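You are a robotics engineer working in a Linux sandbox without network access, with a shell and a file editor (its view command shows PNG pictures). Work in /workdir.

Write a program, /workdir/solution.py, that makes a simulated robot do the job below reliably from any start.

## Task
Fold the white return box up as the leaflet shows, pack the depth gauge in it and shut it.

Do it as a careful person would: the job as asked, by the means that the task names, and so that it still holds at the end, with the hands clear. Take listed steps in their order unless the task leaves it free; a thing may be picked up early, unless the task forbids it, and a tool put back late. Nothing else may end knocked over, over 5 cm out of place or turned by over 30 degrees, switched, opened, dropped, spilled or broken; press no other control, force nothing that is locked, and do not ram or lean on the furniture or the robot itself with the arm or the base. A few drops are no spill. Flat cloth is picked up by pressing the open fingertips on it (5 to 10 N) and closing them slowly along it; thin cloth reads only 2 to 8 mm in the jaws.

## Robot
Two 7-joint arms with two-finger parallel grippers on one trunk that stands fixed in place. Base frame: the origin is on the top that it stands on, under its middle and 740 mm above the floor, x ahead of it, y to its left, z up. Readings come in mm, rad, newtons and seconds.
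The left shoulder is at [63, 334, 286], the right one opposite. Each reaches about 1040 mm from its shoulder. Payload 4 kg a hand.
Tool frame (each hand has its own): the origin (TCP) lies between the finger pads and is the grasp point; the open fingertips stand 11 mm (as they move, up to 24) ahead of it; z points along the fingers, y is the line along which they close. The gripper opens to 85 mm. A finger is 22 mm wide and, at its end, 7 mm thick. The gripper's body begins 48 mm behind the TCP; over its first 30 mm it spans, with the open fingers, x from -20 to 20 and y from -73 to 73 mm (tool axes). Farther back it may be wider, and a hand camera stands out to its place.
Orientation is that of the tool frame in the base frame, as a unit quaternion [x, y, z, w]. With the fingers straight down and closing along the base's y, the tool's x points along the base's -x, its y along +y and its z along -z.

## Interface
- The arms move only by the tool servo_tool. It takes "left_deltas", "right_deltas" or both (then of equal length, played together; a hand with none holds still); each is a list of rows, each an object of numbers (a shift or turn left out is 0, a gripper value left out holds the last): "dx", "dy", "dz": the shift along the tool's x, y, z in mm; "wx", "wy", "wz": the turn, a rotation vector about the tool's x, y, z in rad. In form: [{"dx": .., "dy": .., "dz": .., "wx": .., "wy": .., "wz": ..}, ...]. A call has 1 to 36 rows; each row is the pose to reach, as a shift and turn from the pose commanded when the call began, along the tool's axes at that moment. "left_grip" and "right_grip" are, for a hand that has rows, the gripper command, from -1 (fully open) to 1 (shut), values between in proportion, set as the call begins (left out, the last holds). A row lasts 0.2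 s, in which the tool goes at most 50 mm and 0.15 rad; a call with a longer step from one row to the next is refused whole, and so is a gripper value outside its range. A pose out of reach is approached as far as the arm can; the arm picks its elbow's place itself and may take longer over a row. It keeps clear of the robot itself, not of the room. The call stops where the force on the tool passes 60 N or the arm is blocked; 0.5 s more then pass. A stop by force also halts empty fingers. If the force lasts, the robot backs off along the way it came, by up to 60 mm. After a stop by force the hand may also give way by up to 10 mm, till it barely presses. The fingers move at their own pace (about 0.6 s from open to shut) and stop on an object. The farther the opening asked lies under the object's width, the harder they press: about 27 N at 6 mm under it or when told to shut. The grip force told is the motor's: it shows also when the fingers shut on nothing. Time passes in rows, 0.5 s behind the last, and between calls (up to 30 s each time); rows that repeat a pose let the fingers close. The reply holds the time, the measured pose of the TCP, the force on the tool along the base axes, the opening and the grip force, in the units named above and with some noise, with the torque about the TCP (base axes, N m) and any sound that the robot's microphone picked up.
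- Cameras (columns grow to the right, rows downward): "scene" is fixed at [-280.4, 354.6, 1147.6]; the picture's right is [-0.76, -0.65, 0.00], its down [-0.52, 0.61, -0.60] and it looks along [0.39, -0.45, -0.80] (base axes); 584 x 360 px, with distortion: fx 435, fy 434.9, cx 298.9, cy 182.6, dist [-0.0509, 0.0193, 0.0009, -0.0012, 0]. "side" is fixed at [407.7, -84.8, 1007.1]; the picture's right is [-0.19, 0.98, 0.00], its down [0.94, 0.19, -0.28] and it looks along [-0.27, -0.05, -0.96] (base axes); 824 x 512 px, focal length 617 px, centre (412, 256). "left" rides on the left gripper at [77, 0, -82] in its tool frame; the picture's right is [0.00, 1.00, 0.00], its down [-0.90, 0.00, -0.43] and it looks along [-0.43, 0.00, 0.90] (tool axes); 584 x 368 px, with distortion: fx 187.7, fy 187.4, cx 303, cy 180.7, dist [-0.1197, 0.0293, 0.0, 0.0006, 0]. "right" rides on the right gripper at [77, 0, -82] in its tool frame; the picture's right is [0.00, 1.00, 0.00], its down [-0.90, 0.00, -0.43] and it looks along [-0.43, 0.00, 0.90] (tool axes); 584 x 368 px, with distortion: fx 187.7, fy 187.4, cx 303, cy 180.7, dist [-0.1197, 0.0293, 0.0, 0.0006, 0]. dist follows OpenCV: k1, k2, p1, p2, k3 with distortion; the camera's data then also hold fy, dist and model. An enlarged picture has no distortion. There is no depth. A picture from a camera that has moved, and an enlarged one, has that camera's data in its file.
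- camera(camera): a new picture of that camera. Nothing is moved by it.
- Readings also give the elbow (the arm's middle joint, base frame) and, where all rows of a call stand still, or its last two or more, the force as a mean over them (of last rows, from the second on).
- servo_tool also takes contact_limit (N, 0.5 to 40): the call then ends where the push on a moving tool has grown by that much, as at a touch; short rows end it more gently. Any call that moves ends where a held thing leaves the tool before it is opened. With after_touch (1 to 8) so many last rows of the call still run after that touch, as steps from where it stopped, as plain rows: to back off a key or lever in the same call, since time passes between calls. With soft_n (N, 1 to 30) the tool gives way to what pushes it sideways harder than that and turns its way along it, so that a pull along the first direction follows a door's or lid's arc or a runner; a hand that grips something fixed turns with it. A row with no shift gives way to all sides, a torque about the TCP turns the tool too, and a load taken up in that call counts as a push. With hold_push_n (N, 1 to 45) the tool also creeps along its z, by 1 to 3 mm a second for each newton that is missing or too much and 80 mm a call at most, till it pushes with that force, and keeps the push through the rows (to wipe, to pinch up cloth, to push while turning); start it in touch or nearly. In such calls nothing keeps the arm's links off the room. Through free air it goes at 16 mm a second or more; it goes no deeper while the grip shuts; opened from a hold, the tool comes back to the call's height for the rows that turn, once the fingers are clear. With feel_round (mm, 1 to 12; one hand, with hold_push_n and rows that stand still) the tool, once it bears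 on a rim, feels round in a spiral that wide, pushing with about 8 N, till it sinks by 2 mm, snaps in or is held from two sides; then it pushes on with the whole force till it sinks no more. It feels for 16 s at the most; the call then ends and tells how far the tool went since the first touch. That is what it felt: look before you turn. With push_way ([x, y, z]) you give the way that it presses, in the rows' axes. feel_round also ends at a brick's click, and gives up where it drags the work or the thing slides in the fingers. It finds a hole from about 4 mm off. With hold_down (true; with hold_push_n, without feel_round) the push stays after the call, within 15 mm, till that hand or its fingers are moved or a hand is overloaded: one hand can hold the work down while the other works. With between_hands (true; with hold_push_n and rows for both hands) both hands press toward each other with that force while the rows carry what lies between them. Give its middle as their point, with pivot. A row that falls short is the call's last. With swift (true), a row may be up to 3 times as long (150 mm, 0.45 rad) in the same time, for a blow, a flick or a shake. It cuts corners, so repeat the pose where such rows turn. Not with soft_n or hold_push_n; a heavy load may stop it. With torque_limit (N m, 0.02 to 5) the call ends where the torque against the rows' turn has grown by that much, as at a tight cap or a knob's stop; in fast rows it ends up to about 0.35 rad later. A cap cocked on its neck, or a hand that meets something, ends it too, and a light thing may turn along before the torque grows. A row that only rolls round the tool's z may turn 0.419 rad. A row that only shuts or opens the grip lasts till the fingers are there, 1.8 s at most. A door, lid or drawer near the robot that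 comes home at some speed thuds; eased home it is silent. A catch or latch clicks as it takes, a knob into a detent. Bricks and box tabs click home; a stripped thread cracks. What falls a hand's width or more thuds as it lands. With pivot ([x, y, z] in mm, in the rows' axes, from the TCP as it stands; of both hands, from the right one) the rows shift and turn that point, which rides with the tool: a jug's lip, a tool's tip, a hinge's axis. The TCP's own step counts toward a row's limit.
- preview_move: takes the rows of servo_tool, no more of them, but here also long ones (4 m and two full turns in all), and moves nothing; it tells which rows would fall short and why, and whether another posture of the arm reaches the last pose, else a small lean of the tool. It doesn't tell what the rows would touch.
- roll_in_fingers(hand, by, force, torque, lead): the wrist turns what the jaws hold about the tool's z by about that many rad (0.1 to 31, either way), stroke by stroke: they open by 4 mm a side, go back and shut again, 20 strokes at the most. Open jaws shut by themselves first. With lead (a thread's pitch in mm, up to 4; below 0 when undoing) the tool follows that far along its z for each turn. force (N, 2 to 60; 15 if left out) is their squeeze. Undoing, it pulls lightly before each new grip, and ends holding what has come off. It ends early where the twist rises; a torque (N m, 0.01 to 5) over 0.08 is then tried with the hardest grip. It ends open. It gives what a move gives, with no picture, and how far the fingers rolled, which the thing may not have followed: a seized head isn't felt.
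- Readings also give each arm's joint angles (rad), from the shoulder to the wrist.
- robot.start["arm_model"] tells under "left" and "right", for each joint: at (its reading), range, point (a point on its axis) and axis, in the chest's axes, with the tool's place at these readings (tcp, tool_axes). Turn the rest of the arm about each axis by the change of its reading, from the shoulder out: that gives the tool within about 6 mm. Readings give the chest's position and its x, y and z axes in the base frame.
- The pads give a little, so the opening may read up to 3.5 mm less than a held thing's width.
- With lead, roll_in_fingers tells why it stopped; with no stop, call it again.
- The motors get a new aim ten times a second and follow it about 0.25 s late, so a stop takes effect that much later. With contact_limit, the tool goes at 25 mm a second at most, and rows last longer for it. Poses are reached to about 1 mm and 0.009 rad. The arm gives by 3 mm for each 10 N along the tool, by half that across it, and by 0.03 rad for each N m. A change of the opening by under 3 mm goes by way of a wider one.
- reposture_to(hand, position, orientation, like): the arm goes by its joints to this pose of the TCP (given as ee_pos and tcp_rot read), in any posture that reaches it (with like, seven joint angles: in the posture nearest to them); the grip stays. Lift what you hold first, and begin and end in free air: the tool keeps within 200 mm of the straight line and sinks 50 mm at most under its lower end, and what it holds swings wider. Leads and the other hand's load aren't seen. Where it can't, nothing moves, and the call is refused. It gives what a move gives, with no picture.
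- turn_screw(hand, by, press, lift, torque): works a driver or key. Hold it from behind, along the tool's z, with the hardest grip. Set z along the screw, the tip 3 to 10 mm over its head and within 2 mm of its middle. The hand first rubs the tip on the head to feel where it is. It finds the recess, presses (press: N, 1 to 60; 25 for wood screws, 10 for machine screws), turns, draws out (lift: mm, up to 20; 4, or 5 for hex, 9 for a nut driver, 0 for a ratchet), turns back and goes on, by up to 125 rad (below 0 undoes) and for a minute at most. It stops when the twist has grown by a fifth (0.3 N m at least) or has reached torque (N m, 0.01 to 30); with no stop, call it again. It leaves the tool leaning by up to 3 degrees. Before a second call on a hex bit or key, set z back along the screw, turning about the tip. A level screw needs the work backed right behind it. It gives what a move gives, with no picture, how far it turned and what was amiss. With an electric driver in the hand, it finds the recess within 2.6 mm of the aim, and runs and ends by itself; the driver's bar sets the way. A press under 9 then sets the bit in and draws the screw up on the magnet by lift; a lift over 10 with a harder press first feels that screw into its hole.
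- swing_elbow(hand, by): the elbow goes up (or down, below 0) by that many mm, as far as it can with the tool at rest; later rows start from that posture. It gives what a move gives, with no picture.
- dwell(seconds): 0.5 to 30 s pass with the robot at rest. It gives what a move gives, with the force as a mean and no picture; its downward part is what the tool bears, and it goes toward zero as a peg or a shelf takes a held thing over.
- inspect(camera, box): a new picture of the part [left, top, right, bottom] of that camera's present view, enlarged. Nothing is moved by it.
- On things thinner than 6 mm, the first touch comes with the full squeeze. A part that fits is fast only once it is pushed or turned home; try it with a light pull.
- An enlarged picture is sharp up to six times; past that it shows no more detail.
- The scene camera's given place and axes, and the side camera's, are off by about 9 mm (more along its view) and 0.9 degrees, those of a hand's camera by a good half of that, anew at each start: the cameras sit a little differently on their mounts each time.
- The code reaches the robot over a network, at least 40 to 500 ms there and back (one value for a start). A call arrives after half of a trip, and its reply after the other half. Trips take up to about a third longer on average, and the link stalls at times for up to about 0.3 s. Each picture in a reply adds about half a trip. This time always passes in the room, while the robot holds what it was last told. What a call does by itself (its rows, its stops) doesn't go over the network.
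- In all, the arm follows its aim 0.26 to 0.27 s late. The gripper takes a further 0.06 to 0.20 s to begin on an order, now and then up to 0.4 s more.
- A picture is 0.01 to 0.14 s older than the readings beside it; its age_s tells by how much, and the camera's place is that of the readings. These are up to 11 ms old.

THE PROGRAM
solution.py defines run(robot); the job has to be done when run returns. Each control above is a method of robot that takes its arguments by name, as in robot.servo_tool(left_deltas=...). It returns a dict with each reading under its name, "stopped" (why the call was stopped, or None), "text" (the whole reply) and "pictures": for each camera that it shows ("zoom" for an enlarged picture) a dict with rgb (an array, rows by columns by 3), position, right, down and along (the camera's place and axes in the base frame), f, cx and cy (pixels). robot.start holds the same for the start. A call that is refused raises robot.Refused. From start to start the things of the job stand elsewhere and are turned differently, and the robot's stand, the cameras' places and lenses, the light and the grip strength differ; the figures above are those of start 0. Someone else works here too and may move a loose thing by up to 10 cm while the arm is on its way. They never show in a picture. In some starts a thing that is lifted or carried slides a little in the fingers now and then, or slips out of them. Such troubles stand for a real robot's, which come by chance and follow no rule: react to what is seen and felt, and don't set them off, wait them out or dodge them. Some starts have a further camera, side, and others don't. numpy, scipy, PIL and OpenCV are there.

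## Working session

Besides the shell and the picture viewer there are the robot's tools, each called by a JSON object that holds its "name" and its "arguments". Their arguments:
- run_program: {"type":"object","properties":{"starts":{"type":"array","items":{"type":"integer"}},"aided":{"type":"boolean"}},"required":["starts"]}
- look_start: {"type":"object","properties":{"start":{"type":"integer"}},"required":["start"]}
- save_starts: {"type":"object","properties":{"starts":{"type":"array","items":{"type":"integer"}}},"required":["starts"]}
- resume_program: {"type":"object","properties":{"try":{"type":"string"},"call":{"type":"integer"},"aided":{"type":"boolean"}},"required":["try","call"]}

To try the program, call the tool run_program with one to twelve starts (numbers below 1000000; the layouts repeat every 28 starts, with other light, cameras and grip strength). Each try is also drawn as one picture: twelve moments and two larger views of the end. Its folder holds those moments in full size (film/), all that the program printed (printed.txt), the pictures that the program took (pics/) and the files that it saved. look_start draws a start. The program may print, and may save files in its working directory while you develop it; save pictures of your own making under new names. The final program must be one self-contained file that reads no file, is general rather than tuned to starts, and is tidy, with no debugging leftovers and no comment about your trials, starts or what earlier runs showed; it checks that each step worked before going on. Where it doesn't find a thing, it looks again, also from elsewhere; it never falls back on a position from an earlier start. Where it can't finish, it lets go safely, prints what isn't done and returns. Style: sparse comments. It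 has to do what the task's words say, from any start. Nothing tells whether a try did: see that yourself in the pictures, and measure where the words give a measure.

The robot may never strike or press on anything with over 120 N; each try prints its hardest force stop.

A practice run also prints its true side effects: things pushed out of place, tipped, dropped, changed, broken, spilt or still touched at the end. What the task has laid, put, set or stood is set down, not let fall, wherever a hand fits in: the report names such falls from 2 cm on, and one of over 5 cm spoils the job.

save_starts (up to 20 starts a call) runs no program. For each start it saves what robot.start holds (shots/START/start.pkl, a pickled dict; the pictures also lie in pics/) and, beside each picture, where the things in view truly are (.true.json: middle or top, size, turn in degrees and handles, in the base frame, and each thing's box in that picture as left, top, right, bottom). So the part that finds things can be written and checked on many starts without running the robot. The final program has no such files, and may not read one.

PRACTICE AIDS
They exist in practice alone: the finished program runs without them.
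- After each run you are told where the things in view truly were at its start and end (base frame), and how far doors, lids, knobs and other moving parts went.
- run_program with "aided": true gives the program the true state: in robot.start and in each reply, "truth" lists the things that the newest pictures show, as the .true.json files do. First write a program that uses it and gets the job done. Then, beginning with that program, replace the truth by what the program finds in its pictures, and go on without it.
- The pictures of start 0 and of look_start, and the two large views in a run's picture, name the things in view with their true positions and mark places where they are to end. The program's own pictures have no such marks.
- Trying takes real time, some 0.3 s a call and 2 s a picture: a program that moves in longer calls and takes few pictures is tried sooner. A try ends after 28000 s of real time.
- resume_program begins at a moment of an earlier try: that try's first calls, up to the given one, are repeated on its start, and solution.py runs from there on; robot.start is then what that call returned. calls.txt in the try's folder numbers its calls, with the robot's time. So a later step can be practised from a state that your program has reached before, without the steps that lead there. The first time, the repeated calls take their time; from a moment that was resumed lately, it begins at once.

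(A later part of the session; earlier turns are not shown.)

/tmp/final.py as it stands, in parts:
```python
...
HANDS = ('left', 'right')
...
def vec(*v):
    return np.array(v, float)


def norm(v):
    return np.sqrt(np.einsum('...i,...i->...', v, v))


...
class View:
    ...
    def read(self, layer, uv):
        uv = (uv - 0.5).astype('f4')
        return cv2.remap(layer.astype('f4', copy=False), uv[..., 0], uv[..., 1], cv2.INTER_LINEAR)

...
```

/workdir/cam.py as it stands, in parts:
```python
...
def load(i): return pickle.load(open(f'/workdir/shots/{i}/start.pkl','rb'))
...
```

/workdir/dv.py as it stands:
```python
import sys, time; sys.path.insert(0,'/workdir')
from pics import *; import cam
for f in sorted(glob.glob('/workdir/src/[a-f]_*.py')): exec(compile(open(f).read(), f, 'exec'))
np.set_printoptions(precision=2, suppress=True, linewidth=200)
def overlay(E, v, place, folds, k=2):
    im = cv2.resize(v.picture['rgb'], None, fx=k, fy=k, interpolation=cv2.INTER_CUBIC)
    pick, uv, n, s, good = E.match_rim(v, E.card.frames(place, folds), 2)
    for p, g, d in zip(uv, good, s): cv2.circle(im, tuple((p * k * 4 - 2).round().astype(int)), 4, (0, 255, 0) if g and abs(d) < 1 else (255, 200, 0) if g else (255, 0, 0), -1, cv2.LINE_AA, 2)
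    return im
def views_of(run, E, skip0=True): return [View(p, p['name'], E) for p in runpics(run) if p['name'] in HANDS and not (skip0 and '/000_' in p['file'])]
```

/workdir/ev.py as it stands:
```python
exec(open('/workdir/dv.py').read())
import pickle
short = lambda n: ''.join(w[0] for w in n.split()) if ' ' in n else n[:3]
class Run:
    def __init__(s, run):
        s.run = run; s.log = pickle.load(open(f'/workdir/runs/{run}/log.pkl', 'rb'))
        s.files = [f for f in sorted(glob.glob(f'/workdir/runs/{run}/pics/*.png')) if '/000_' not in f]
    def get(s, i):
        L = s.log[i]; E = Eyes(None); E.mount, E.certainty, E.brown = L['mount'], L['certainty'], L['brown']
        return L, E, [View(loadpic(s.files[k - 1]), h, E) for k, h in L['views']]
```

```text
truly, parts that move: white return box left side turns from 90 (shut) to 0 (open) degrees: 0 at the start, 0 to 149.3 on the way, 90.1 at the end; white return box left back ear turns from 90 (shut) to 0 (open) degrees: 0 at the start, -37.3 to 148.5 on the way, 80.4 at the end; white return box left front ear turns from 90 (shut) to 0 (open) degrees: -0 at the start, -37.4 to 148.7 on the way, 89.5 at the end; white return box left lid wing turns from 90 (shut) to 0 (open) degrees: 0 at the start, 0 to 114.5 on the way, 61.1 at the end; white return box back wall turns from 90 (shut) to 0 (open) degrees: -0 at the start, -0.3 to 1.3 on the way, -0 at the end; white return box right side turns from 90 (shut) to 0 (open) degrees: 0 at the start, 0 to 159.6 on the way, 89.8 at the end; white return box front wall turns from 90 (shut) to 0 (open) degrees: -0 at the start, -0 to 90.7 on the way, 89.2 at the end; white return box right back ear turns from 90 (shut) to 0 (open) degrees: 0 at the start, -74.6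 to 150 on the way, 81.6 at the end
 as far as the arm can: row 22 (row 22: the arm would meet the robot's body; short by 24.0 mm and 0.07 rad)"]
crease of the flap: the hands could not get there
9 FLAP t1094 79,183,460 l0 r11
   REACH ["left hand out of reach, approached as far as the arm can: row 20 (row 20: the arm would meet the robot's body; short by 15.0 mm and 0.052 rad)"]
   REACH ["left hand out of reach, approached as far as the arm can: row 2 (row 2: the arm would meet the robot's body; short by 22.0 mm and 0.07 rad)"]
   REACH ["left hand out of reach, approached as far as the arm can: row 20 (row 20: the arm would meet the robot's body; short by 15.0 mm and 0.052 rad)"]
crease of the flap: the hands could not get there
9 FLAP t1146 79,183,460 l0 r11
   REACH ["left hand out of reach, approached as far as the arm can: row 20 (row 20: the arm would meet the robot's body; short by 15.0 mm and 0.052 rad)"]
   REACH ["left hand out of reach, approached as far as the arm can: row 2 (row 2: the arm would meet the robot's body; short by 21.0 mm and 0.07 rad)"]
   REACH ["left hand out of reach, approached as far as the arm can: row 20 (row 20: the arm would meet the robot's body; short by 15.0 mm and 0.052 rad)"]
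crease of the flap: the hands could not get there
9 FLAP t1198 79,183,460 l0 r11
   REACH ["left hand out of reach, approached as far as the arm can: row 20 (row 20: the arm would meet the robot's body; short by 17.0 mm and 0.07 rad)"]
   REACH ["left hand out of reach, approached as far as the arm can: row 2 (row 2: the arm would meet the robot's body; short by 21.0 mm and 0.07 rad)"]
   REACH ["left hand out of reach, approached as far as the arm can: row 20 (row 20: the arm would meet the robot's body; short by 15.0 mm and 0.052 rad)"]
crease of the flap: the hands could not get there
9 FLAP t1248 79,183,460 l0 r11
   REACH ["left hand out of reach, approached as far as the arm can: row 20 (row 20: the arm would meet the robot's body; short by 12.0 mm and 0.052 rad)"]
   REACH ["left hand out of reach, approached as far as the arm can: row 2 (row 2: the arm would meet the robot's body; short by 22.0 mm and 0.07 rad)"]
   REACH ["left hand out of reach, approached as far as the arm can: row 20 (row 20: the arm would meet the robot's body; short by 14.0 mm and 0.052 rad)"]
crease of the flap: the hands could not get there
Stopped: dev abort. Not done: crease of the flap, lid off the table, back wall, depth gauge, wings, flap and lid.
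real 862 cpu 69 elbows 19 [87.6 40.3  1.8]

start 22: the program ran to its end; ended at 1470 s after 691 calls; force stops 0; side effects: none; picture: runs/076_start22/film.png
truly, at the start (base frame, mm): white return box middle [93.0, -181.0, 2.0], turned 158.0 degrees; depth gauge middle [150.0, 147.0, 10.0], turned -38.0 degrees; white return box inside top [93.0, -183.0, 3.0], turned 158.0 degrees; white return box left front ear middle [218.0, -142.0, 2.0], turned to -0.0 degrees (shut 90.0, open 0.0)
truly, at the end (base frame, mm): white return box middle [233.0, 39.0, 2.0], turned -21.0 degrees; depth gauge middle [229.0, 38.0, 13.0], turned 162.0 degrees; white return box inside top [234.0, 41.0, 3.0], turned -21.0 degrees; white return box lid middle [235.0, 44.0, 37.0], turned to 92.8 degrees (shut 90.0, open 0.0); white return box wall top middle [212.0, -15.0, 41.0], turned to 84.3 degrees (shut 90.0, open 0.0); white return box back wall middle [255.0, 97.0, 21.0], turned to 90.6 degrees (shut 90.0, open 0.0); white return box inner wall middle [213.0, -12.0, 22.0], turned to 94.6 degrees (shut 90.0, open 0.0); white return box lid flap middle [215.0, -9.0, 19.0], turned to 87.5 degrees (shut 90.0, open 0.0); white return box front wall middle [211.0, -19.0, 21.0], turned to 89.2 degrees (shut 90.0, open 0.0); white return box right lid wing middle [307.0, 14.0, 23.0], turned to 87.1 degrees (shut 90.0, open 0.0); white return box left lid wing middle [161.0, 70.0, 23.0], turned to 87.1 degrees (shut 90.0, open 0.0); white return box left back ear middle [198.0, 115.0, 21.0], turned to 89.9 degrees (shut 90.0, open 0.0); white return box right side middle [309.0, 10.0, 21.0], turned to 89.7 degrees (shut 90.0, open 0.0); white return box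 left side middle [157.0, 68.0, 21.0], turned to 89.7 degrees (shut 90.0, open 0.0); white return box right front ear middle [266.0, -36.0, 21.0], turned to 89.5 degrees (shut 90.0, open 0.0); white return box left front ear middle [158.0, 5.0, 21.0], turned to 89.5 degrees (shut 90.0, open 0.0)
truly, parts that move: white return box left front ear turns from 90 (shut) to 0 (open) degrees: -0 at the start, -77.2 to 150.5 on the way, 89.5 at the end; white return box left side turns from 90 (shut) to 0 (open) degrees: 0 at the start, 0 to 160.3 on the way, 89.7 at the end; white return box left back ear turns from 90 (shut) to 0 (open) degrees: 0 at the start, -77.1 to 152.8 on the way, 89.9 at the end; white return box front wall turns from 90 (shut) to 0 (open) degrees: -0 at the start, -0.1 to 90.8 on the way, 89.2 at the end; white return box wall top turns from 90 (shut) to 0 (open) degrees: -0 at the start, -0.3 to 134.5 on the way, 84.3 at the end; white return box inner wall turns from 90 (shut) to 0 (open) degrees: 0 at the start, -0.4 to 107.8 on the way, 94.6 at the end; white return box left lid wing turns from 90 (shut) to 0 (open) degrees: 0 at the start, -0.1 to 116.8 on the way, 87.1 at the end; white return box right front ear turns from 90 (shut) to 0 (open) degrees: -0 at the start, -72.8 to 149.6 on the way, 89.5 at the end
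  gauge 156,124,324 -> 250,500,450
  > 132,-83,173 off -48,-103,-27
  > 189,15,-174 off -11,-65,-44
  > 198,68,-145 off -2,-12,-15
  > 198,74,-138 off -2,-6,-8
  > 198,74,-136 off -2,-6,-6
0 LEFT SIDE t237 197,75,-136 l0 r2
  L14   ls 86/85 
  > 199,-78,-50 off 
1 RIGHT SIDE t309 199,-78,-50 r3 r17
  L19   rs 81/83 
  > 201,99,-150 off 
  > 143,161,-180 off 
2 LEFT EARS t416 143,161,-180 r4 r12
  L26   lfe 82/82 lbe 82/83 
  > 200,62,-111 off 
  > 140,-160,0 off 
3 RIGHT EARS t523 140,-160,0 l2 r12
  L33   rfe 81/81 rbe 78/81 
  gauge 250,491,90 -> 200,-550,180
  > 161,55,1 off 
  > 224,263,0 off 
4 TOP t694 224,263,0 r5 r13
  L40n FAILED  
  L41   top 66/72 
5 FRONT WALL t738 225,264,0 r5 r14
  L42 FAILED  
  L43 FAILED  
  L44  [-1.2  3.4 -0.5] 
  L45n FAILED [-1.2  3.4 -0.5] 
  L46  [-0.   2.9  0. ] fro 42/46 top 70/65 
6 INNER WALL t801 224,267,0 r8 r22
   heard click, click
  L49  [2.8 0.2 0.7] fro 88/89 top 95/80 inn 96/99 
  > 153,160,-121 off -7,0,-1
  > 122,161,-140 off 
7 LEFT WING t905 122,161,-140 l0 r27
  L56   lw 60/62 
8 RIGHT WING t948 121,160,-140 l2 r10
crease of the right wing: the finger lost the edge
  L59   rw 6/11 
8 RIGHT WING t1002 123,161,-140 l2 r11
  L62   rw 48/53 
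  > 222,121,-171 off 
9 FLAP t1076 222,121,-171 r5 r24
  L67   fla 68/70 
  > 200,-60,-140 off 
10 LID OFF THE TABLE t1140 200,-60,-140 r5 r21
  L72   bac 24/24 
  > 139,-159,-80 off 
11 BACK WALL t1204 139,-159,-80 l2 r29
  L77   bac 47/47 lid 18/21 
  > 159,-121,-61 off 
  > 162,-61,-30 off 
12 DEPTH GAUGE t1305 162,-61,-30 r0 r30
  gauge 200,-550,180 -> 160,-65,150
  > 239,41,-19 off 
13 WINGS t1374 239,41,-19 l0 r2
  L89   lw 85/87 bac 90/91 lid 64/63 rw 85/87 
14 FLAP AND LID t1423 233,39,-21 l1 r-7
  L92  [ 2.4 -1.6  0.1] bac 90/91 lid 88/93 fla 88/88 
The box is folded, packed and shut.
real 1016 cpu 87 elbows 18 [83.7 38.8  1.6]
```

```bash
cd /workdir; head -c 3500 runs/076_start25/printed.txt | cut -c1-260; echo ------; head -c 5000 runs/076_start15/printed.txt | cut -c1-260; cat e15.py; cat mb.py
```

```text
right side: the gauge has slid in the fingers and touches the table
  gauge 187,-80,30 -> 200,-550,-90
  > 211,-56,119 off -9,-16,-11
  > 218,-42,128 off 
0 RIGHT SIDE t214 218,-42,128 l0 r14
  L9   rs 84/83 
  > 200,-78,130 off 
1 LEFT SIDE t305 200,-78,130 r3 r19
  L14   ls 83/84 
  > 241,-62,90 off 
2 RIGHT EARS t382 241,-62,90 l1 r11
  L19   rfe 82/82 rbe 82/82 
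  > 163,139,181 off 
  > 141,158,180 off 
3 LEFT EARS t493 141,158,180 r4 r10
  L26   lfe 82/82 lbe 79/82 
  > 160,142,260 off 
  > 244,319,350 off 
  > 224,400,370 off 
4 TOP t620 224,400,370 r3 r18
  L35   top 65/74 
5 FRONT WALL t665 223,402,370 r3 r18
  L37n FAILED  
  L38   top 73/72 fro 42/42 
  > 242,278,-10 off 
  > 222,262,-10 off 
6 INNER WALL t764 222,262,-10 r8 r28
  L45   inn 44/41 top 73/70 fro 53/52 
6 INNER WALL t813 222,258,-10 r8 r28
   heard click, click
  L48  [2.1 1.  1.2] inn 96/99 top 95/80 fro 87/89 
  > 153,161,-121 off -7,1,-1
  > 122,162,-140 off 
7 LEFT WING t920 122,162,-140 l0 r26
  L55   lw 58/63 
8 RIGHT WING t965 122,161,-140 l2 r10
crease of the right wing: the finger lost the edge
  L58   rw 11/12 
8 RIGHT WING t1023 124,161,-140 l2 r12
  L61   rw 53/55 
  > 221,120,-170 off 
9 FLAP t1102 221,120,-170 r5 r24
  L66   fla 67/68 
  > 199,-59,-140 off 
10 LID OFF THE TABLE t1169 199,-59,-140 r7 r23
   REACH ['right hand out of reach, approached as far as the arm can: row 7 (row 7: joint 4 at its end (1 is at the shoulder); short by 9.0 mm and 0.087 rad)']
lid off the table: a pose was out of reach
  L71   bac 8/8 
10 LID OFF THE TABLE t1209 199,-60,-140 r7 r23
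   REACH ['right hand out of reach, approached as far as the arm can: row 6 (row 6: joint 4 at its end (1 is at the shoulder); short by 9.0 mm and 0.087 rad)']
lid off the table: a pose was out of reach
  L74   bac 6/6 
10 LID OFF THE TABLE t1245 198,-61,-141 r7 r24
   REACH ['right hand out of reach, approached as far as the arm can: row 6 (row 6: joint 4 at its end (1 is at the shoulder); short by 10.0 mm and 0.087 rad)']
lid off the table: a pose was out of reach
  L77   bac 6/6 
10 LID OFF THE TABLE t1282 198,-62,-141 r7 r25
   REACH ['right hand out of reach, approached as far as the arm can: row 6 (row 6: joint 4 at its end (1 is at the shoulder); short by 10.0 mm and 0.087 rad)']
lid off the table: a pose was out of reach
  L80   bac 7/7 
10 LID OFF THE TABLE t1319 197,-62,-141 r7 r25
   REACH ['right hand out of reach, approached as far as the arm can: row 5 (row 5: joint 4 at its end (1 is at the shoulder); short by 5.0 mm and 0.052 rad)']
lid off the table: a pose was out of reach
  L83   bac 6/6 
Stopped: dev abort. Not done: lid off the table, back wall, depth gauge, wings, flap and lid.
real 941 cpu 85 elbows 15 [174.   39.5   2.4]
------
   elbow r 258 -> 81 2.6s
0 LEFT SIDE t53 88,-167,-183 l2 r12
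  L3   ls 79/80 
  > 200,-42,-260 off 
1 RIGHT SIDE t123 200,-42,-260 l1 r7
  L8   rs 84/84 
  gauge 61,169,70 -> 50,-600,-180
  > 141,-156,-360 off 
2 RIGHT EARS t264 141,-156,-360 l2 r9
   REACH ['left hand out of reach, approached as far as the arm can: row 9 (row 9: the arm would meet the other arm; short by 9.0 mm and 0.0 rad)']
right ears: a pose was out of reach
   REACH ['left hand out of reach, approached as far as the arm can: row 1 (row 1: the arm would meet the other arm; short by 10.0 mm and 0.0 rad)']
  L14  [-1.5  0.7  0.2] rbe -35/-36 rfe 30/30 
  > 122,-140,-350 off 
2 RIGHT EARS t354 122,-140,-350 l2 r11
  L19   rbe 80/82 rfe 80/82 
  > 160,63,-241 off 
  > 144,160,-180 off 
3 LEFT EARS t455 144,160,-180 r4 r12
  L26   lbe 80/81 lfe 80/81 
  > 98,176,-260 off 
  > 80,158,-270 off 
4 TOP t570 80,158,-270 r4 r16
  L33   top 67/74 
5 FRONT WALL t620 80,157,-270 r4 r16
  L36   fro 43/43 top 70/69 
  > 120,135,80 off 
6 INNER WALL t697 120,135,80 r7 r15
   heard click, click
  L41   fro 89/89 top 95/81 inn 96/97 
  > 158,20,170 off 
  > 160,-1,160 off 
7 LEFT WING t818 160,-1,160 l0 r9
  L48   lw 57/61 
  > 139,102,289 off 
  > 162,21,370 off 
  > 161,1,380 off 
8 RIGHT WING t951 161,1,380 r3 r8
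  L57   rw 52/60 
  > 79,182,460 off 
9 FLAP t1038 79,182,460 l0 r12
   REACH ["left hand out of reach, approached as far as the arm can: row 22 (row 22: the arm would meet the robot's body; short by 21.0 mm and 0.07 rad)"]
   REACH ["left hand out of reach, approached as far as the arm can: row 2 (row 2: the arm would meet the robot's body; short by 27.0 mm and 0.052 rad)"]
   REACH ["left hand out of reach, approached as far as the arm can: row 22 (row 22: the arm would meet the robot's body; short by 24.0 mm and 0.07 rad)"]
crease of the flap: the hands could not get there
9 FLAP t1094 79,183,460 l0 r11
   REACH ["left hand out of reach, approached as far as the arm can: row 20 (row 20: the arm would meet the robot's body; short by 15.0 mm and 0.052 rad)"]
   REACH ["left hand out of reach, approached as far as the arm can: row 2 (row 2: the arm would meet the robot's body; short by 22.0 mm and 0.07 rad)"]
   REACH ["left hand out of reach, approached as far as the arm can: row 20 (row 20: the arm would meet the robot's body; short by 15.0 mm and 0.052 rad)"]
crease of the flap: the hands could not get there
9 FLAP t1146 79,183,460 l0 r11
   REACH ["left hand out of reach, approached as far as the arm can: row 20 (row 20: the arm would meet the robot's body; short by 15.0 mm and 0.052 rad)"]
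   REACH ["left hand out of reach, approached as far as the arm can: row 2 (row 2: the arm would meet the robot's body; short by 21.0 mm and 0.07 rad)"]
   REACH ["left hand out of reach, approached as far as the arm can: row 20 (row 20: the arm would meet the robot's body; short by 15.0 mm and 0.052 rad)"]
crease of the flap: the hands could not get there
9 FLAP t1198 79,183,460 l0 r11
   REACH ["left hand out of reach, approached as far as the arm can: row 20 (row 20: the arm would meet the robot's body; short by 17.0 mm and 0.07 rad)"]
   REACH ["left hand out of reach, approached as far as the arm can: row 2 (row 2: the arm would meet the robot's body; short by 21.0 mm and 0.07 rad)"]
   REACH ["left hand out of reach, approached as far as the arm can: row 20 (row 20: the arm would meet the robot's body; short by 15.0 mm and 0.052 rad)"]
crease of the flap: the hands could not get there
9 FLAP t1248 79,183,460 l0 r11
   REACH ["left hand out of reach, approached as far as the arm can: row 20 (row 20: the arm would meet the robot's body; short by 12.0 mm and 0.052 rad)"]
   REACH ["left hand out of reach, approached as far as the arm can: row 2 (row 2: the arm would meet the robot's body; short by 22.0 mm and 0.07 rad)"]
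   REACH ["left hand out of reach, approached as far as the arm can: row 20 (row 20: the arm would meet the robot's body; short by 14.0 mm and 0.052 rad)"]
crease of the flap: the hands could not get there
Stopped: dev abort. Not done: crease of the flap, lid off the table, back wall, depth gauge, wings, flap and lid.
real 862 cpu 69 elbows 19 [87.6 40.3  1.8]
"""python3 e15.py RUN LOOK_A LOOK_B HAND: joint angles along moves"""
exec(open('/workdir/ev.py').read())
run, a, b, h = sys.argv[1], int(sys.argv[2]), int(sys.argv[3]), sys.argv[4]; r = Run(run); M = pickle.load(open(f'runs/{run}/moves.pkl', 'rb'))
I = lambda v: ','.join('%.0f' % x for x in v); last = None
S = vec(63, 334 * OUTWARD[h], 286)
for i, m in enumerate(M):
    if 'left_ee_pos' in m and r.log[a]['time'] < m['time'] <= r.log[b]['time']:
        R = Rotation.from_quat(m[h + '_tcp_rot']).as_matrix(); p = vec(*m[h + '_ee_pos']); q = vec(*m[h + '_joint angles'])
        if last is not None and abs(q - last).max() < .02: continue
        last = q
        print(i + 1, m['by'][-1], I(p), 'z', np.round(R[:, 2], 2).tolist(), 'span %.0f' % norm(p - R[:, 2] * WRIST - S), 'q', ' '.join('%.2f' % x for x in q), 'elb', I(m[h + '_elbow']), (m['stopped'] or '')[11:60])
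"""python3 mb.py RUN LOOK_A LOOK_B: the moves between two looks, fingertips in the true box frame of look A."""
exec(open('/workdir/ev.py').read())
run, a, b = sys.argv[1], int(sys.argv[2]), int(sys.argv[3]); r = Run(run); M = pickle.load(open(f'runs/{run}/moves.pkl', 'rb'))
tp = r.log[a]['truth'][0]; tp = r.log[a]['place'] if tp is None else tp; B = rot_z(tp[2]).T; I = lambda v: ','.join('%.0f' % x for x in v); last = {}
for i, m in enumerate(M):
    if 'left_ee_pos' in m and r.log[a]['time'] < m['time'] <= r.log[b]['time']:
        out = []
        for h in HANDS:
            R = Rotation.from_quat(m[h + '_tcp_rot']).as_matrix(); o = m[h + '_opening']
            tip = B @ (vec(*m[h + '_ee_pos']) + R[:, 2] * finger_reach(o) - tp * vec(1, 1, 0))
            out.append('%s %s o%.0f F %s' % (h[0], I(tip), o, I(B @ vec(*m.get(h + '_mean force', m[h + '_contact_force'])))))
        print(i + 1, m['by'][-1], ' | '.join(out), (m['stopped'] or '')[11:60], m.get('heard') or '')
for L in r.log[a:b + 1]:
    if L['truth'][0] is not None: print(I(box_pose(tp, (L['truth'][0] * vec(1, 1, 0), np.eye(3)))[0][:2]), I([wrap(L['truth'][0][2] - tp[2])]), {short(n): round(v) for n, v in L['truth'][1].items() if n in ('back', 'lid', 'flap', 'left wing', 'right wing', 'front', 'top', 'inner')})
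```

```bash
cd /workdir && python3 e15.py 076_start25 68 74 right; echo; python3 e15.py 076_start15 57 61 left | head -40; echo; python3 e15.py 076_start9 0 3 left; python3 mb.py 076_start9 0 3
```

```text
522 travel 235,-130,215 z [-0.2, 0.24, -0.95] span 348 q 0.57 0.06 0.09 2.20 -0.38 1.00 -0.37 elb 84,-323,704 
523 travel 244,-235,214 z [-0.37, 0.44, -0.82] span 348 q 0.20 0.21 0.40 2.20 -0.46 1.30 -0.41 elb 146,-318,698 
532 lower 243,-236,60 z [-0.37, 0.44, -0.82] span 298 q 0.09 0.65 0.31 2.35 -0.76 0.85 0.04 elb 316,-313,623 
533 lower 243,-236,32 z [-0.37, 0.44, -0.82] span 296 q 0.06 0.74 0.27 2.36 -0.84 0.78 0.12 elb 342,-318,595 
535 act 227,-213,79 z [-0.06, 0.05, -1.0] span 233 q -0.43 0.89 -1.50 2.53 1.15 0.92 -2.82 elb 350,-470,555 
537 rise 228,-212,265 z [-0.06, 0.07, -1.0] span 356 q -0.79 0.77 -2.15 2.15 0.56 1.44 -2.45 elb 251,-546,591 
540 travel 243,-237,216 z [-0.37, 0.44, -0.82] span 348 q -0.95 1.32 -2.03 2.16 0.61 1.42 -2.21 elb 285,-670,396 
541 lift_elbow 243,-237,216 z [-0.36, 0.44, -0.82] span 347 q -0.64 0.25 -0.58 2.17 -0.33 1.20 -0.65 elb 138,-396,693 
550 lower 244,-234,60 z [-0.37, 0.44, -0.82] span 298 q -0.48 0.70 -0.47 2.33 -0.25 0.61 -0.59 elb 298,-460,608 
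551 lower 244,-235,32 z [-0.37, 0.44, -0.82] span 297 q -0.47 0.79 -0.44 2.34 -0.24 0.52 -0.57 elb 323,-468,582 
553 act 230,-220,72 z [-0.11, 0.13, -0.99] span 232 q -0.56 0.98 -1.50 2.53 1.17 0.90 -2.70 elb 345,-523,528 
555 rise 230,-219,259 z [-0.11, 0.13, -0.99] span 351 q -0.86 0.83 -2.14 2.16 0.55 1.41 -2.36 elb 249,-572,573 

431 travel 61,125,217 z [0.33, 0.12, -0.94] span 346 q 1.37 0.07 -0.61 2.20 0.32 1.16 0.63 elb 73,306,708 
432 travel 411,220,387 z [-0.01, -0.0, -1.0] span 552 q 0.50 0.13 0.24 1.46 -0.04 1.56 -0.26 elb 110,306,703 
446 travel -62,-66,262 z [0.0, -0.0, -1.0] span 506 q 1.51 0.33 -0.48 1.65 0.16 1.20 0.13 elb 72,194,684 
447 lift_elbow -62,-66,262 z [-0.0, -0.0, -1.0] span 507 q 1.70 0.31 -0.23 1.65 0.07 1.19 0.22 elb 49,206,685 
450 home -63,-66,315 z [-0.0, -0.0, -1.0] span 538 q 1.68 0.27 -0.24 1.53 0.07 1.35 0.23 elb 54,220,691 
451 home -63,-65,380 z [-0.0, -0.0, -1.0] span 580 q 1.72 0.24 -0.20 1.35 0.05 1.55 0.25 elb 52,228,696 
452 straighten 410,220,389 z [-0.0, 0.0, -1.0] span 552 q 0.37 0.13 0.08 1.46 -0.01 1.56 -0.29 elb 114,315,704 
456 travel -61,-65,260 z [0.01, -0.01, -1.0] span 504 q 1.35 0.39 -0.74 1.65 0.29 1.22 0.00 elb 103,182,677 
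457 lift_elbow -61,-66,260 z [0.01, -0.01, -1.0] span 504 q 1.65 0.31 -0.29 1.66 0.11 1.19 0.18 elb 56,202,686 
458 home -61,-66,316 z [0.01, -0.01, -1.0] span 539 q 1.64 0.27 -0.31 1.52 0.09 1.35 0.20 elb 60,220,693 
459 home -62,-67,382 z [0.01, -0.01, -1.0] span 583 q 1.67 0.26 -0.28 1.33 0.08 1.56 0.21 elb 55,225,693 
460 straighten 410,220,390 z [-0.0, -0.0, -1.0] span 552 q 0.32 0.13 0.03 1.46 -0.01 1.56 -0.29 elb 113,316,704 
465 travel -2,-43,316 z [-0.0, 0.0, -1.0] span 512 q 1.17 0.24 -0.70 1.62 0.15 1.35 0.07 elb 105,244,697 
466 lift_elbow -1,-42,316 z [-0.0, 0.0, -1.0] span 512 q 1.25 0.22 -0.59 1.62 0.12 1.34 0.10 elb 93,245,699 
470 home 1,-42,380 z [-0.0, 0.0, -1.0] span 556 q 1.24 0.19 -0.60 1.44 0.10 1.54 0.12 elb 91,258,696 
471 straighten 410,220,390 z [0.0, 0.0, -1.0] span 551 q 0.31 0.12 0.01 1.46 0.00 1.56 -0.30 elb 112,317,699 
475 travel -0,-41,318 z [-0.01, -0.0, -1.0] span 511 q 1.15 0.23 -0.72 1.62 0.15 1.34 0.07 elb 104,249,697 
476 lift_elbow 0,-42,318 z [-0.0, -0.0, -1.0] span 511 q 1.29 0.21 -0.54 1.62 0.10 1.34 0.12 elb 91,254,699 
478 home -1,-43,381 z [-0.01, -0.0, -1.0] span 556 q 1.29 0.19 -0.55 1.44 0.09 1.54 0.14 elb 88,260,699 
479 straighten 410,220,390 z [0.0, -0.0, -1.0] span 552 q 0.35 0.12 0.07 1.46 -0.01 1.56 -0.29 elb 110,317,702 

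34 travel 231,-78,216 z [-0.0, 0.0, -1.0] span 506 q 1.08 0.41 -0.13 1.65 0.06 1.09 -2.17 elb 144,187,672 
37 lower 231,-74,52 z [0.0, 0.0, -1.0] span 448 q 1.11 0.66 -0.08 1.87 0.09 0.61 -2.19 elb 178,101,617 
38 lower 230,-75,22 z [0.0, -0.0, -1.0] span 442 q 1.13 0.72 -0.07 1.89 0.09 0.53 -2.20 elb 185,80,603 
39 press 229,-76,13 z [-0.0, 0.0, -1.0] span 445 q 1.13 0.74 -0.07 1.88 0.09 0.52 -2.20 elb 186,76,597 
41 slide 292,82,12 z [0.0, -0.01, -1.0] span 339 q 0.81 0.64 0.01 2.23 -0.05 0.27 -2.29 elb 236,151,623 row 16 (left hand): the force on the tool passed 
43 rise 292,82,215 z [0.0, -0.01, -1.0] span 412 q 0.86 0.18 0.06 1.99 -0.02 0.97 -2.31 elb 114,276,702 
46 travel 276,23,214 z [-0.0, -0.0, -1.0] span 444 q 0.62 0.29 -0.42 1.86 0.14 1.01 0.03 elb 164,263,687 
47 travel 249,-33,214 z [-0.0, -0.0, -1.0] span 475 q 0.40 0.54 -1.02 1.74 0.50 1.15 1.96 elb 259,255,652 
48 lift_elbow 249,-33,214 z [-0.01, -0.0, -1.0] span 475 q 0.78 0.37 -0.41 1.76 0.16 1.05 2.29 elb 169,229,678 
50 travel 250,-32,215 z [0.0, 0.0, -1.0] span 476 q 1.15 0.33 0.09 1.77 -0.03 1.04 0.04 elb 120,205,682 
52 travel 250,-32,215 z [0.0, -0.0, -1.0] span 475 q 1.55 0.36 0.63 1.79 -0.24 1.07 -2.19 elb 71,175,676 
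53 lift_elbow 250,-32,216 z [0.0, -0.0, -1.0] span 475 q 1.25 0.33 0.21 1.77 -0.08 1.04 -2.36 elb 107,204,684 
55 travel 338,172,244 z [-0.0, 0.0, -1.0] span 417 q 0.59 0.10 0.08 1.97 -0.01 1.07 0.02 elb 101,311,704 
34 travel l 100,-3,205 o85 F -1,-0,-0 | r -265,-297,196 o66 F 0,-0,-0  
37 lower l 103,-1,41 o85 F 0,-0,0 | r -265,-297,196 o66 F -0,0,0  
38 lower l 102,0,11 o85 F -0,-0,-0 | r -265,-297,196 o66 F 0,-0,-0  
39 press l 100,-0,3 o86 F 1,2,10 | r -265,-297,196 o66 F 0,0,0  
40 press l 101,-0,3 o86 F 2,3,17 | r -265,-297,196 o66 F 0,0,0  
41 slide l 265,42,2 o87 F 0,0,3 | r -265,-297,196 o66 F 1,1,1 row 16 (left hand): the force on the tool passed  
42 slide l 265,42,3 o86 F 0,0,3 | r -265,-297,196 o66 F -0,-0,-0  
43 rise l 265,42,204 o85 F 0,0,1 | r -265,-297,196 o66 F -0,0,0  
46 travel l 207,20,203 o85 F 0,-0,0 | r -265,-297,196 o66 F -0,-0,0  
47 travel l 147,9,203 o85 F 0,0,-0 | r -265,-297,196 o66 F -0,0,-0  
48 lift_elbow l 147,9,203 o85 F -1,-0,0 | r -265,-297,196 o66 F 0,-1,0  
50 travel l 148,9,204 o85 F -0,0,0 | r -265,-297,196 o66 F 0,-0,-0  
52 travel l 148,9,205 o85 F 0,-0,0 | r -265,-297,196 o66 F 0,0,-0  
53 lift_elbow l 148,9,205 o85 F -0,1,-0 | r -265,-297,196 o66 F -0,1,-1  
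55 travel l 365,57,234 o85 F -0,0,-0 | r -265,-297,196 o66 F -0,-0,0  
56 travel l 365,57,234 o85 F -0,0,-0 | r 147,7,205 o85 F 0,0,-0  
58 travel l 365,57,234 o85 F -0,-0,0 | r 149,10,204 o85 F 0,-0,-0  
59 lift_elbow l 365,57,233 o85 F 1,0,1 | r 149,10,204 o85 F 0,-1,0  
61 travel l 365,57,234 o85 F -0,-0,0 | r 148,8,205 o85 F -0,-0,0  
62 lift_elbow l 365,57,233 o85 F -0,-1,0 | r 148,8,204 o85 F -0,0,0  
0,0 0 {'inn': 0, 'top': 0, 'fro': 0, 'bac': 0, 'rw': 0, 'lid': 0, 'fla': 0, 'lw': 0}
0,0 0 {'inn': 0, 'top': 0, 'fro': 0, 'bac': 0, 'rw': 0, 'lid': 0, 'fla': 0, 'lw': 0}
162,-17 27 {'inn': 0, 'top': 0, 'fro': 0, 'bac': 0, 'rw': 0, 'lid': 0, 'fla': 0, 'lw': 0}
162,-17 27 {'inn': 0, 'top': 0, 'fro': 0, 'bac': 0, 'rw': 0, 'lid': 0, 'fla': 0, 'lw': 0}
```

```bash
cd /workdir && ls runs/076_start9 runs/076_start9/film; ls runs/076_start9/pics | head -20; sed -n 36,44p runs/076_start9/calls.txt | cut -c1-400; python3 - <<'E'
import pickle
M=pickle.load(open('/workdir/runs/076_start9/moves.pkl','rb'))
for i in (38,39,40): print({k:v for k,v in M[i].items() if 'right' not in k and 'chest' not in k})
E
grep -l "passed its limit" runs/07*/printed.txt runs/06*/printed.txt | while read f; do echo $f; grep "stop.*passed its limit" $f | grep -v "^[a-z]" | cut -c1-200; done
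```

```text
runs/076_start9:
calls.txt
film
film.png
log.pkl
moves.pkl
pics
printed.txt
solution.py
state_00.pkl
state_01.pkl
state_02.pkl
state_03.pkl
state_04.pkl
state_05.pkl
state_06.pkl
state_07.pkl
state_08.pkl
state_09.pkl
state_10.pkl
state_11.pkl
state_12.pkl
state_13.pkl
state_14.pkl

runs/076_start9/film:
00_0s.png
01_46s.png
02_82s.png
03_130s.png
04_194s.png
05_275s.png
06_351s.png
07_491s.png
08_684s.png
09_848s.png
10_997s.png
11_1158s.png
000_left.json
000_left.png
000_right.json
000_right.png
000_scene.json
000_scene.png
000_side.json
000_side.png
008_left.json
008_left.png
009_right.json
009_right.png
012_left.json
012_left.png
013_right.json
013_right.png
014_scene.json
014_scene.png
020_right.json
020_right.png
36 91.3 s camera
37 93.6 s servo_tool
38 95.7 s servo_tool
39 97.8 s servo_tool
40 99.3 s servo_tool
41 103.1 s servo_tool
42 104.7 s servo_tool
43 107.4 s servo_tool
44 107.7 s camera
{'stopped': None, 'time': 97.8, 'left_ee_pos': [229.4, -76.0, 13.3], 'left_tcp_rot': [0.889, 0.458, -0.001, -0.002], 'left_contact_force': [0.3, 2.2, 10.1], 'left_mean force': [-0.43, 2.07, 10.44], 'left_moment': [-0.01, 0.0, -0.03], 'left_opening': 85.6, 'left_finger_force': 0.4, 'left_joint angles': [1.126, 0.745, -0.066, 1.878, 0.087, 0.524, -2.203], 'left_elbow': [186.3, 76.4, 596.9], "left joints allow a turn about the tool's z of": [6.283, -1.745], 'by': ['prepare', 'arrange', 'slide', 'press']}
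{'stopped': None, 'time': 99.3, 'left_ee_pos': [229.5, -76.0, 13.1], 'left_tcp_rot': [0.889, 0.458, -0.001, -0.002], 'left_contact_force': [0.3, 3.1, 16.8], 'left_mean force': [-0.78, 3.55, 17.46], 'left_moment': [0.06, 0.07, -0.02], 'left_opening': 85.6, 'left_finger_force': 0.2, 'left_joint angles': [1.126, 0.747, -0.066, 1.878, 0.087, 0.524, -2.201], 'left_elbow': [188.4, 75.1, 596.4], "left joints allow a turn about the tool's z of": [6.283, -1.745], 'by': ['prepare', 'arrange', 'slide', 'press']}
{'stopped': 'stopped in row 16 (left hand): the force on the tool passed its limit at 60 N (the readings are from after the stop); the commanded pose is now the measured one', 'time': 103.1, 'left_ee_pos': [291.8, 82.2, 12.3], 'left_tcp_rot': [0.724, 0.69, -0.004, 0.005], 'left_contact_force': [0.1, 0.5, 3.0], 'left_moment': [0.01, 0.01, -0.01], 'left_opening': 86.7, 'left_finger_force': 0.6, 'left_joint angles': [0.812, 0.635, 0.007, 2.229, -0.047, 0.267, -2.285], 'left_elbow': [235.7, 151.0, 622.6], "left joints allow a turn about the tool's z of": [6.283, -1.92], 'stops so far': '1, the hardest at 60 N', 'stopped in row 16 (left hand)': 'the force on the tool passed its limit at 60 N (the readings are from after the stop); the commanded pose is now the measured one', 'by': ['do', 'prepare', 'arrange', 'slide']}
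runs/072_start27/printed.txt
   stop row 7 (right hand): the force on the tool passed its limit at 66 N (the reading 0,-1,-4 -2,1,5 slide rise
runs/074_start13/printed.txt
   stop row 3 (right hand): the force on the tool passed its limit at 60 N (the reading 0,1,5 -0,-1,6 do act
runs/075_start25/printed.txt
   stop row 9 (right hand): the force on the tool passed its limit at 72 N (the reading 0,0,1 -1,2,8 do act
   stop row 9 (right hand): the force on the tool passed its limit at 68 N (the reading 0,1,1 -2,2,7 do act
   stop row 9 (right hand): the force on the tool passed its limit at 67 N (the reading 0,0,2 -0,1,5 do act
runs/075_start4/printed.txt
   stop row 17 (left hand): the force on the tool passed its limit at 66 N (the reading -2,-1,6 -0,0,1 do act
runs/076_start9/printed.txt
   stop row 16 (left hand): the force on the tool passed its limit at 60 N (the reading 0,0,3 -0,1,1 arrange slide
```

View /workdir/runs/076_start9/film.png

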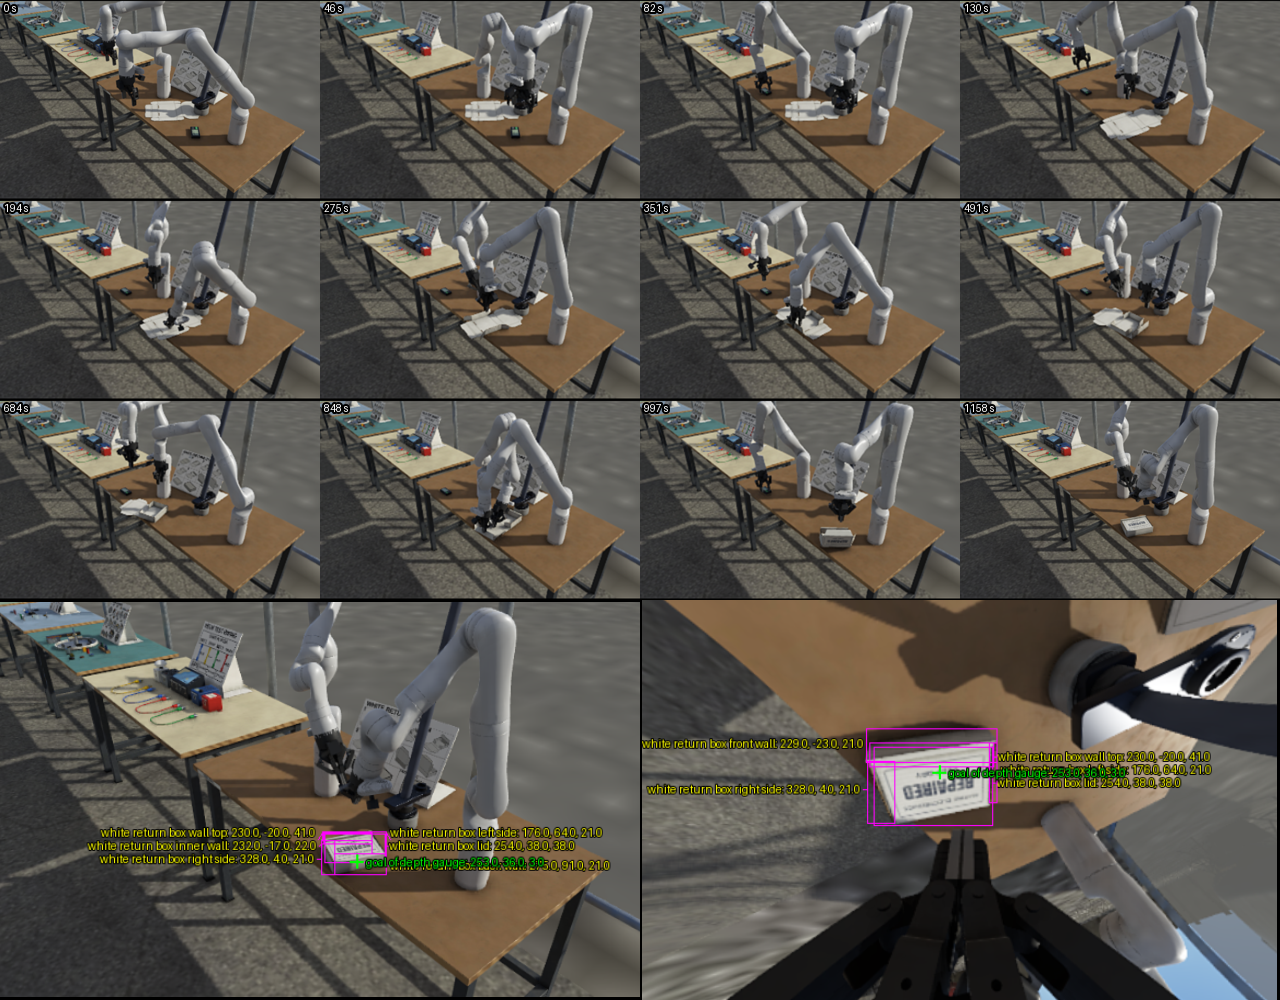

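```bash
cd /workdir && python3 mb.py 076_start25 57 61 | cut -c1-150; echo; python3 mb.py 076_start7 64 69 | cut -c1-150
```

```text
441 lower l 125,148,36 o0 F 0,1,-0 | r -43,148,6 o0 F 5,1,28  
442 lower l 126,148,5 o0 F -0,0,-0 | r -43,148,6 o0 F 4,2,28  
443 prise l 119,149,0 o0 F 8,-1,-0 | r -43,148,6 o0 F 4,2,29  
444 prise l 117,149,1 o0 F 10,-1,-0 | r -44,148,6 o0 F 1,1,28  
445 prise l 116,149,1 o0 F 12,-0,0 | r -45,148,6 o0 F -0,1,27  
446 prise l 115,150,1 o0 F 13,-1,0 | r -47,148,6 o0 F -2,1,26  
447 prise l 110,150,17 o0 F 12,-1,2 | r -48,148,6 o0 F -4,1,26  
448 prise l 127,149,1 o0 F 0,-0,-1 | r -48,148,6 o0 F -3,1,26  
449 act l 78,149,24 o0 F 0,-0,0 | r -48,148,6 o0 F -3,0,26  
450 act l 127,149,14 o0 F 0,-0,-1 | r -48,148,6 o0 F -4,0,26  
451 rise l 128,150,215 o0 F -0,0,0 | r -40,148,194 o0 F 0,0,0  
454 travel l 124,149,193 o0 F 0,0,0 | r -43,150,192 o0 F -0,-0,-0  
457 lower l 124,149,193 o0 F 0,0,-1 | r -44,148,41 o0 F -0,-1,-1  
458 lower l 124,149,193 o0 F -0,0,0 | r -43,151,12 o0 F -0,0,-0  
459 press l 124,149,193 o0 F -0,-0,-0 | r -43,151,6 o0 F 4,4,19  
460 press l 124,149,193 o0 F 0,0,0 | r -43,151,6 o0 F 4,4,26  
463 lower l 124,151,36 o0 F -0,-0,-1 | r -43,151,6 o0 F 3,3,26  
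464 lower l 124,151,6 o0 F 0,0,-0 | r -43,151,6 o0 F 3,3,27  
465 prise l 117,149,1 o0 F 5,0,0 | r -43,151,6 o0 F 3,3,26  
466 prise l 115,149,1 o0 F 11,-1,1 | r -45,151,6 o0 F 1,3,25  
467 prise l 113,150,1 o0 F 13,-1,2 | r -46,151,6 o0 F -2,2,25  
468 prise l 113,150,2 o0 F 13,-1,2 | r -47,151,6 o0 F -3,2,25  
469 prise l 106,150,15 o0 F 7,1,0 | r -47,151,6 o0 F -3,1,24  
470 prise l 125,149,1 o0 F 0,1,-0 | r -47,151,6 o0 F -2,1,24  
471 act l 78,150,25 o0 F 3,0,3 | r -47,151,6 o0 F -3,1,24  
472 act l 126,149,15 o0 F 0,1,0 | r -47,151,6 o0 F -3,1,24  
473 rise l 126,148,215 o0 F -0,-0,1 | r -40,152,194 o0 F 0,-0,1  
0,0 0 {'inn': 99, 'top': 80, 'fro': 89, 'bac': 0, 'lw': 63, 'rw': 0, 'lid': 0, 'fla': 0}
-2,1 0 {'inn': 99, 'top': 80, 'fro': 89, 'bac': 0, 'lw': 63, 'rw': 12, 'lid': 0, 'fla': 0}
-2,1 0 {'inn': 99, 'top': 80, 'fro': 89, 'bac': 0, 'lw': 63, 'rw': 12, 'lid': 0, 'fla': 0}
-2,1 0 {'inn': 99, 'top': 80, 'fro': 89, 'bac': 0, 'lw': 63, 'rw': 12, 'lid': 0, 'fla': 0}
-2,1 0 {'inn': 99, 'top': 80, 'fro': 89, 'bac': 0, 'lw': 63, 'rw': 55, 'lid': 0, 'fla': 0}

497 lower l -1,16,121 o0 F 1,-1,-0 | r -3,-75,194 o0 F -1,1,0  
498 lower l -1,14,93 o0 F -0,-0,0 | r -3,-75,194 o0 F 0,0,0  
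499 tuck l -2,-2,71 o0 F 1,0,3 | r -3,-75,194 o0 F 0,0,-0  
500 lower l -2,-2,71 o0 F 1,1,2 | r -1,-80,106 o0 F 0,0,0  
501 lower l -2,-2,71 o0 F 1,0,1 | r -1,-80,77 o0 F -0,0,-0  
504 tuck l -2,-2,71 o0 F 0,0,0 | r 1,-58,50 o0 F -1,-1,1  
505 tuck l -2,-1,71 o0 F 0,1,1 | r 1,-57,41 o0 F -1,-0,6  
506 tuck l -1,-3,64 o0 F 2,4,10 | r 1,-59,41 o0 F -0,-3,4  
507 tuck l -1,-4,64 o0 F 2,4,11 | r 1,-96,65 o0 F 0,-0,0  
508 act l -2,-5,64 o0 F 3,4,13 | r 0,-96,65 o0 F 0,0,0  
509 rise l -2,-3,195 o0 F 0,0,1 | r 0,-96,207 o0 F -0,-0,0  
512 travel l -1,14,193 o0 F 0,0,-0 | r -2,-71,192 o0 F -0,-0,0  
515 lower l -1,6,104 o0 F 0,1,0 | r -2,-71,192 o0 F -0,-0,-0  
516 lower l -2,6,74 o0 F 0,-0,-0 | r -2,-71,192 o0 F -0,0,-0  
517 tuck l -2,0,63 o0 F 0,0,0 | r -2,-71,192 o0 F 0,0,-0  
518 lower l -2,1,64 o0 F -1,-0,0 | r -3,-81,87 o0 F 0,1,0  
519 lower l -2,1,64 o0 F 0,0,1 | r -1,-78,56 o0 F -0,0,-0  
522 tuck l -2,1,64 o0 F 0,2,2 | r -1,-56,50 o0 F 0,-3,0  
523 tuck l -2,0,63 o0 F 0,0,0 | r -1,-54,42 o0 F 0,-0,4  
524 tuck l -1,2,61 o0 F 2,2,4 | r -1,-54,41 o0 F -0,-1,4  
525 tuck l -1,2,61 o0 F 1,1,3 | r -1,-92,67 o0 F -0,-0,0  
526 act l -2,1,59 o0 F 1,2,4 | r -1,-92,67 o0 F 0,-0,-0  
527 act l -2,-1,51 o0 F -1,0,4 | r -1,-92,67 o0 F -0,-0,0  
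528 act l -2,-1,47 o0 F -1,-0,4 | r -1,-92,67 o0 F 0,0,0  
529 act l -1,0,60 o0 F -0,-1,-0 | r -1,-92,67 o0 F -0,-1,0  
530 rise l -1,0,195 o0 F 0,0,1 | r -3,-92,204 o0 F -0,-0,0  
0,0 0 {'lw': 84, 'fla': 64, 'lid': 51, 'bac': 89, 'rw': 86, 'fro': 89, 'top': 84, 'inn': 95}
0,0 0 {'lw': 86, 'fla': 64, 'lid': 65, 'bac': 91, 'rw': 87, 'fro': 89, 'top': 84, 'inn': 95}
-1,6 0 {'lw': 86, 'fla': 94, 'lid': 74, 'bac': 91, 'rw': 87, 'fro': 89, 'top': 84, 'inn': 95}
-1,6 0 {'lw': 86, 'fla': 94, 'lid': 74, 'bac': 91, 'rw': 87, 'fro': 89, 'top': 84, 'inn': 95}
-1,6 0 {'lw': 86, 'fla': 93, 'lid': 74, 'bac': 90, 'rw': 87, 'fro': 89, 'top': 84, 'inn': 95}
-2,9 -1 {'lw': 87, 'fla': 91, 'lid': 90, 'bac': 90, 'rw': 87, 'fro': 89, 'top': 84, 'inn': 95}
```

```bash
cd /workdir && cat > e27.py <<'E'
"""python3 e27.py 'GLOB': holder displacement along the push during each prise"""
exec(open('/workdir/ev.py').read())
import glob, collections
out = collections.defaultdict(list)
for d in sorted(glob.glob('runs/' + sys.argv[1])):
    M = [m for m in pickle.load(open(d + '/moves.pkl', 'rb')) if 'left_ee_pos' in m]; L = pickle.load(open(d + '/log.pkl', 'rb'))
    for i, m in enumerate(M):
        if m['by'][-1] == 'prise' and M[i - 1]['by'][-1] != 'prise':
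            j = i
            while M[j + 1]['by'][-1] == 'prise': j += 1
            g = max(HANDS, key=lambda h: M[i - 1][h + '_contact_force'][2])
            l = next(l for l in L if l['time'] > m['time'] and l['usual']); n = list(l['usual'])[0]
            out[n.split()[-1]].append('%.1f:%d%s' % (norm((vec(*M[j][g + '_ee_pos']) - M[i - 1][g + '_ee_pos'])[:2]), l['truth'][1].get(n, -1), '' if l['finished'] else '!'))
for n, v in out.items(): print(n, *sorted(v))
E
python3 e27.py '07[456]_*'
```

```text
side 0.6:79 0.6:83 0.7:80 0.7:80 0.7:82 0.8:79 0.8:79 0.8:82 0.8:82 0.8:83 0.8:83 0.8:84 0.8:85 0.9:82 0.9:82 0.9:83 0.9:83 0.9:83 0.9:83 0.9:84 1.0:78 1.0:80 1.0:83 1.1:78 1.1:81 1.1:81 1.1:82 1.1:82 1.1:82 1.2:82 1.2:83 1.2:83 1.2:83 1.2:83 1.3:80 1.3:81 1.3:82 1.3:83 1.3:83 1.4:80 1.4:80 1.4:80 1.4:82 1.4:83 1.5:80 1.5:83 1.6:80 1.7:83 1.8:79 1.8:83 1.9:80 1.9:82 2.1:80 2.2:80 2.2:83 2.2:83 2.2:83 2.4:82 2.5:79 2.5:80 2.6:81 2.7:83 2.9:81 3.4:81 3.7:78 3.7:80 3.9:78 4.2:1! 4.6:79 4.8:-58 4.9:80 5.3:9 5.5:82 6.2:81 6.3:8
top 0.4:75 0.4:75 0.4:76 0.6:13 0.6:76 0.8:74 0.8:75 0.8:76 0.9:72 0.9:74 1.1:73 1.1:74 1.1:74 1.2:12! 1.3:13! 1.3:76 1.3:77 1.3:9 1.4:76 1.5:14 1.5:75 1.5:76 1.6:74 1.6:75 1.6:75 1.6:77 1.6:9 1.7:73 1.7:73 1.8:13! 1.8:74 1.9:74 2.0:10 2.3:11! 2.4:75 2.4:76 2.7:75 2.9:73 3.2:74 3.7:0! 3.9:13 4.0:74 4.2:0! 4.7:6 4.9:75 5.0:0! 5.3:74 5.5:0! 6.0:0! 6.3:0! 6.3:0! 6.3:0! 6.9:11!
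front 0.3:43 0.4:46 0.5:45 0.9:43 1.0:42 1.0:43 1.0:43 1.0:44 1.0:44 1.1:42 1.1:42 1.1:42 1.1:44 1.2:43 1.3:42 1.3:43 1.3:43 1.4:44 1.5:43 1.5:44 1.7:44 1.8:43 1.9:41 2.1:42 2.2:42 2.3:42 2.3:42 2.4:43 2.6:42 3.4:43 4.2:41 4.9:41 6.3:40
wing 0.2:58 0.2:59 0.3:62 0.4:60 0.4:61 0.4:63 0.4:63 0.4:63 0.5:59 0.5:62 0.6:57 0.6:59 0.6:62 0.8:58 0.8:58 0.8:61 0.8:61 0.8:63 1.0:55 1.0:61 1.1:59 1.3:57 1.3:58 1.3:59 1.3:59 1.3:61 1.5:59 1.6:58 1.7:58 2.2:57 2.2:60 2.5:58 2.5:59 2.6:56 2.6:58 2.6:59 2.7:58 2.8:57 2.9:55 3.0:58 3.0:58 3.0:58 3.1:57 3.2:48 3.2:57 3.3:56 3.5:58 3.5:58 3.6:56 3.6:59 3.7:56 3.8:55 4.0:56 4.1:55 4.3:55 4.3:58 4.5:11 4.5:54 4.5:56 4.5:59 4.8:11! 4.8:55 4.9:52 5.0:11! 5.1:56 5.2:55 5.2:8! 5.3:12 5.4:11 5.6:54 5.7:53 6.0:6 6.2:9 6.7:54
flap 0.1:69 0.2:69 0.2:70 0.2:71 0.3:68 0.3:70 0.4:65 0.4:67 0.4:68 0.5:66 0.5:69 0.7:67 0.7:69 0.8:65 0.8:67 0.8:67 0.8:68 0.8:68 0.9:67 1.0:67 1.0:70 1.1:65 1.1:69 1.1:69 1.1:69 1.1:70 1.1:70 1.2:68 1.3:67 1.6:66 1.9:69 2.1:63
```

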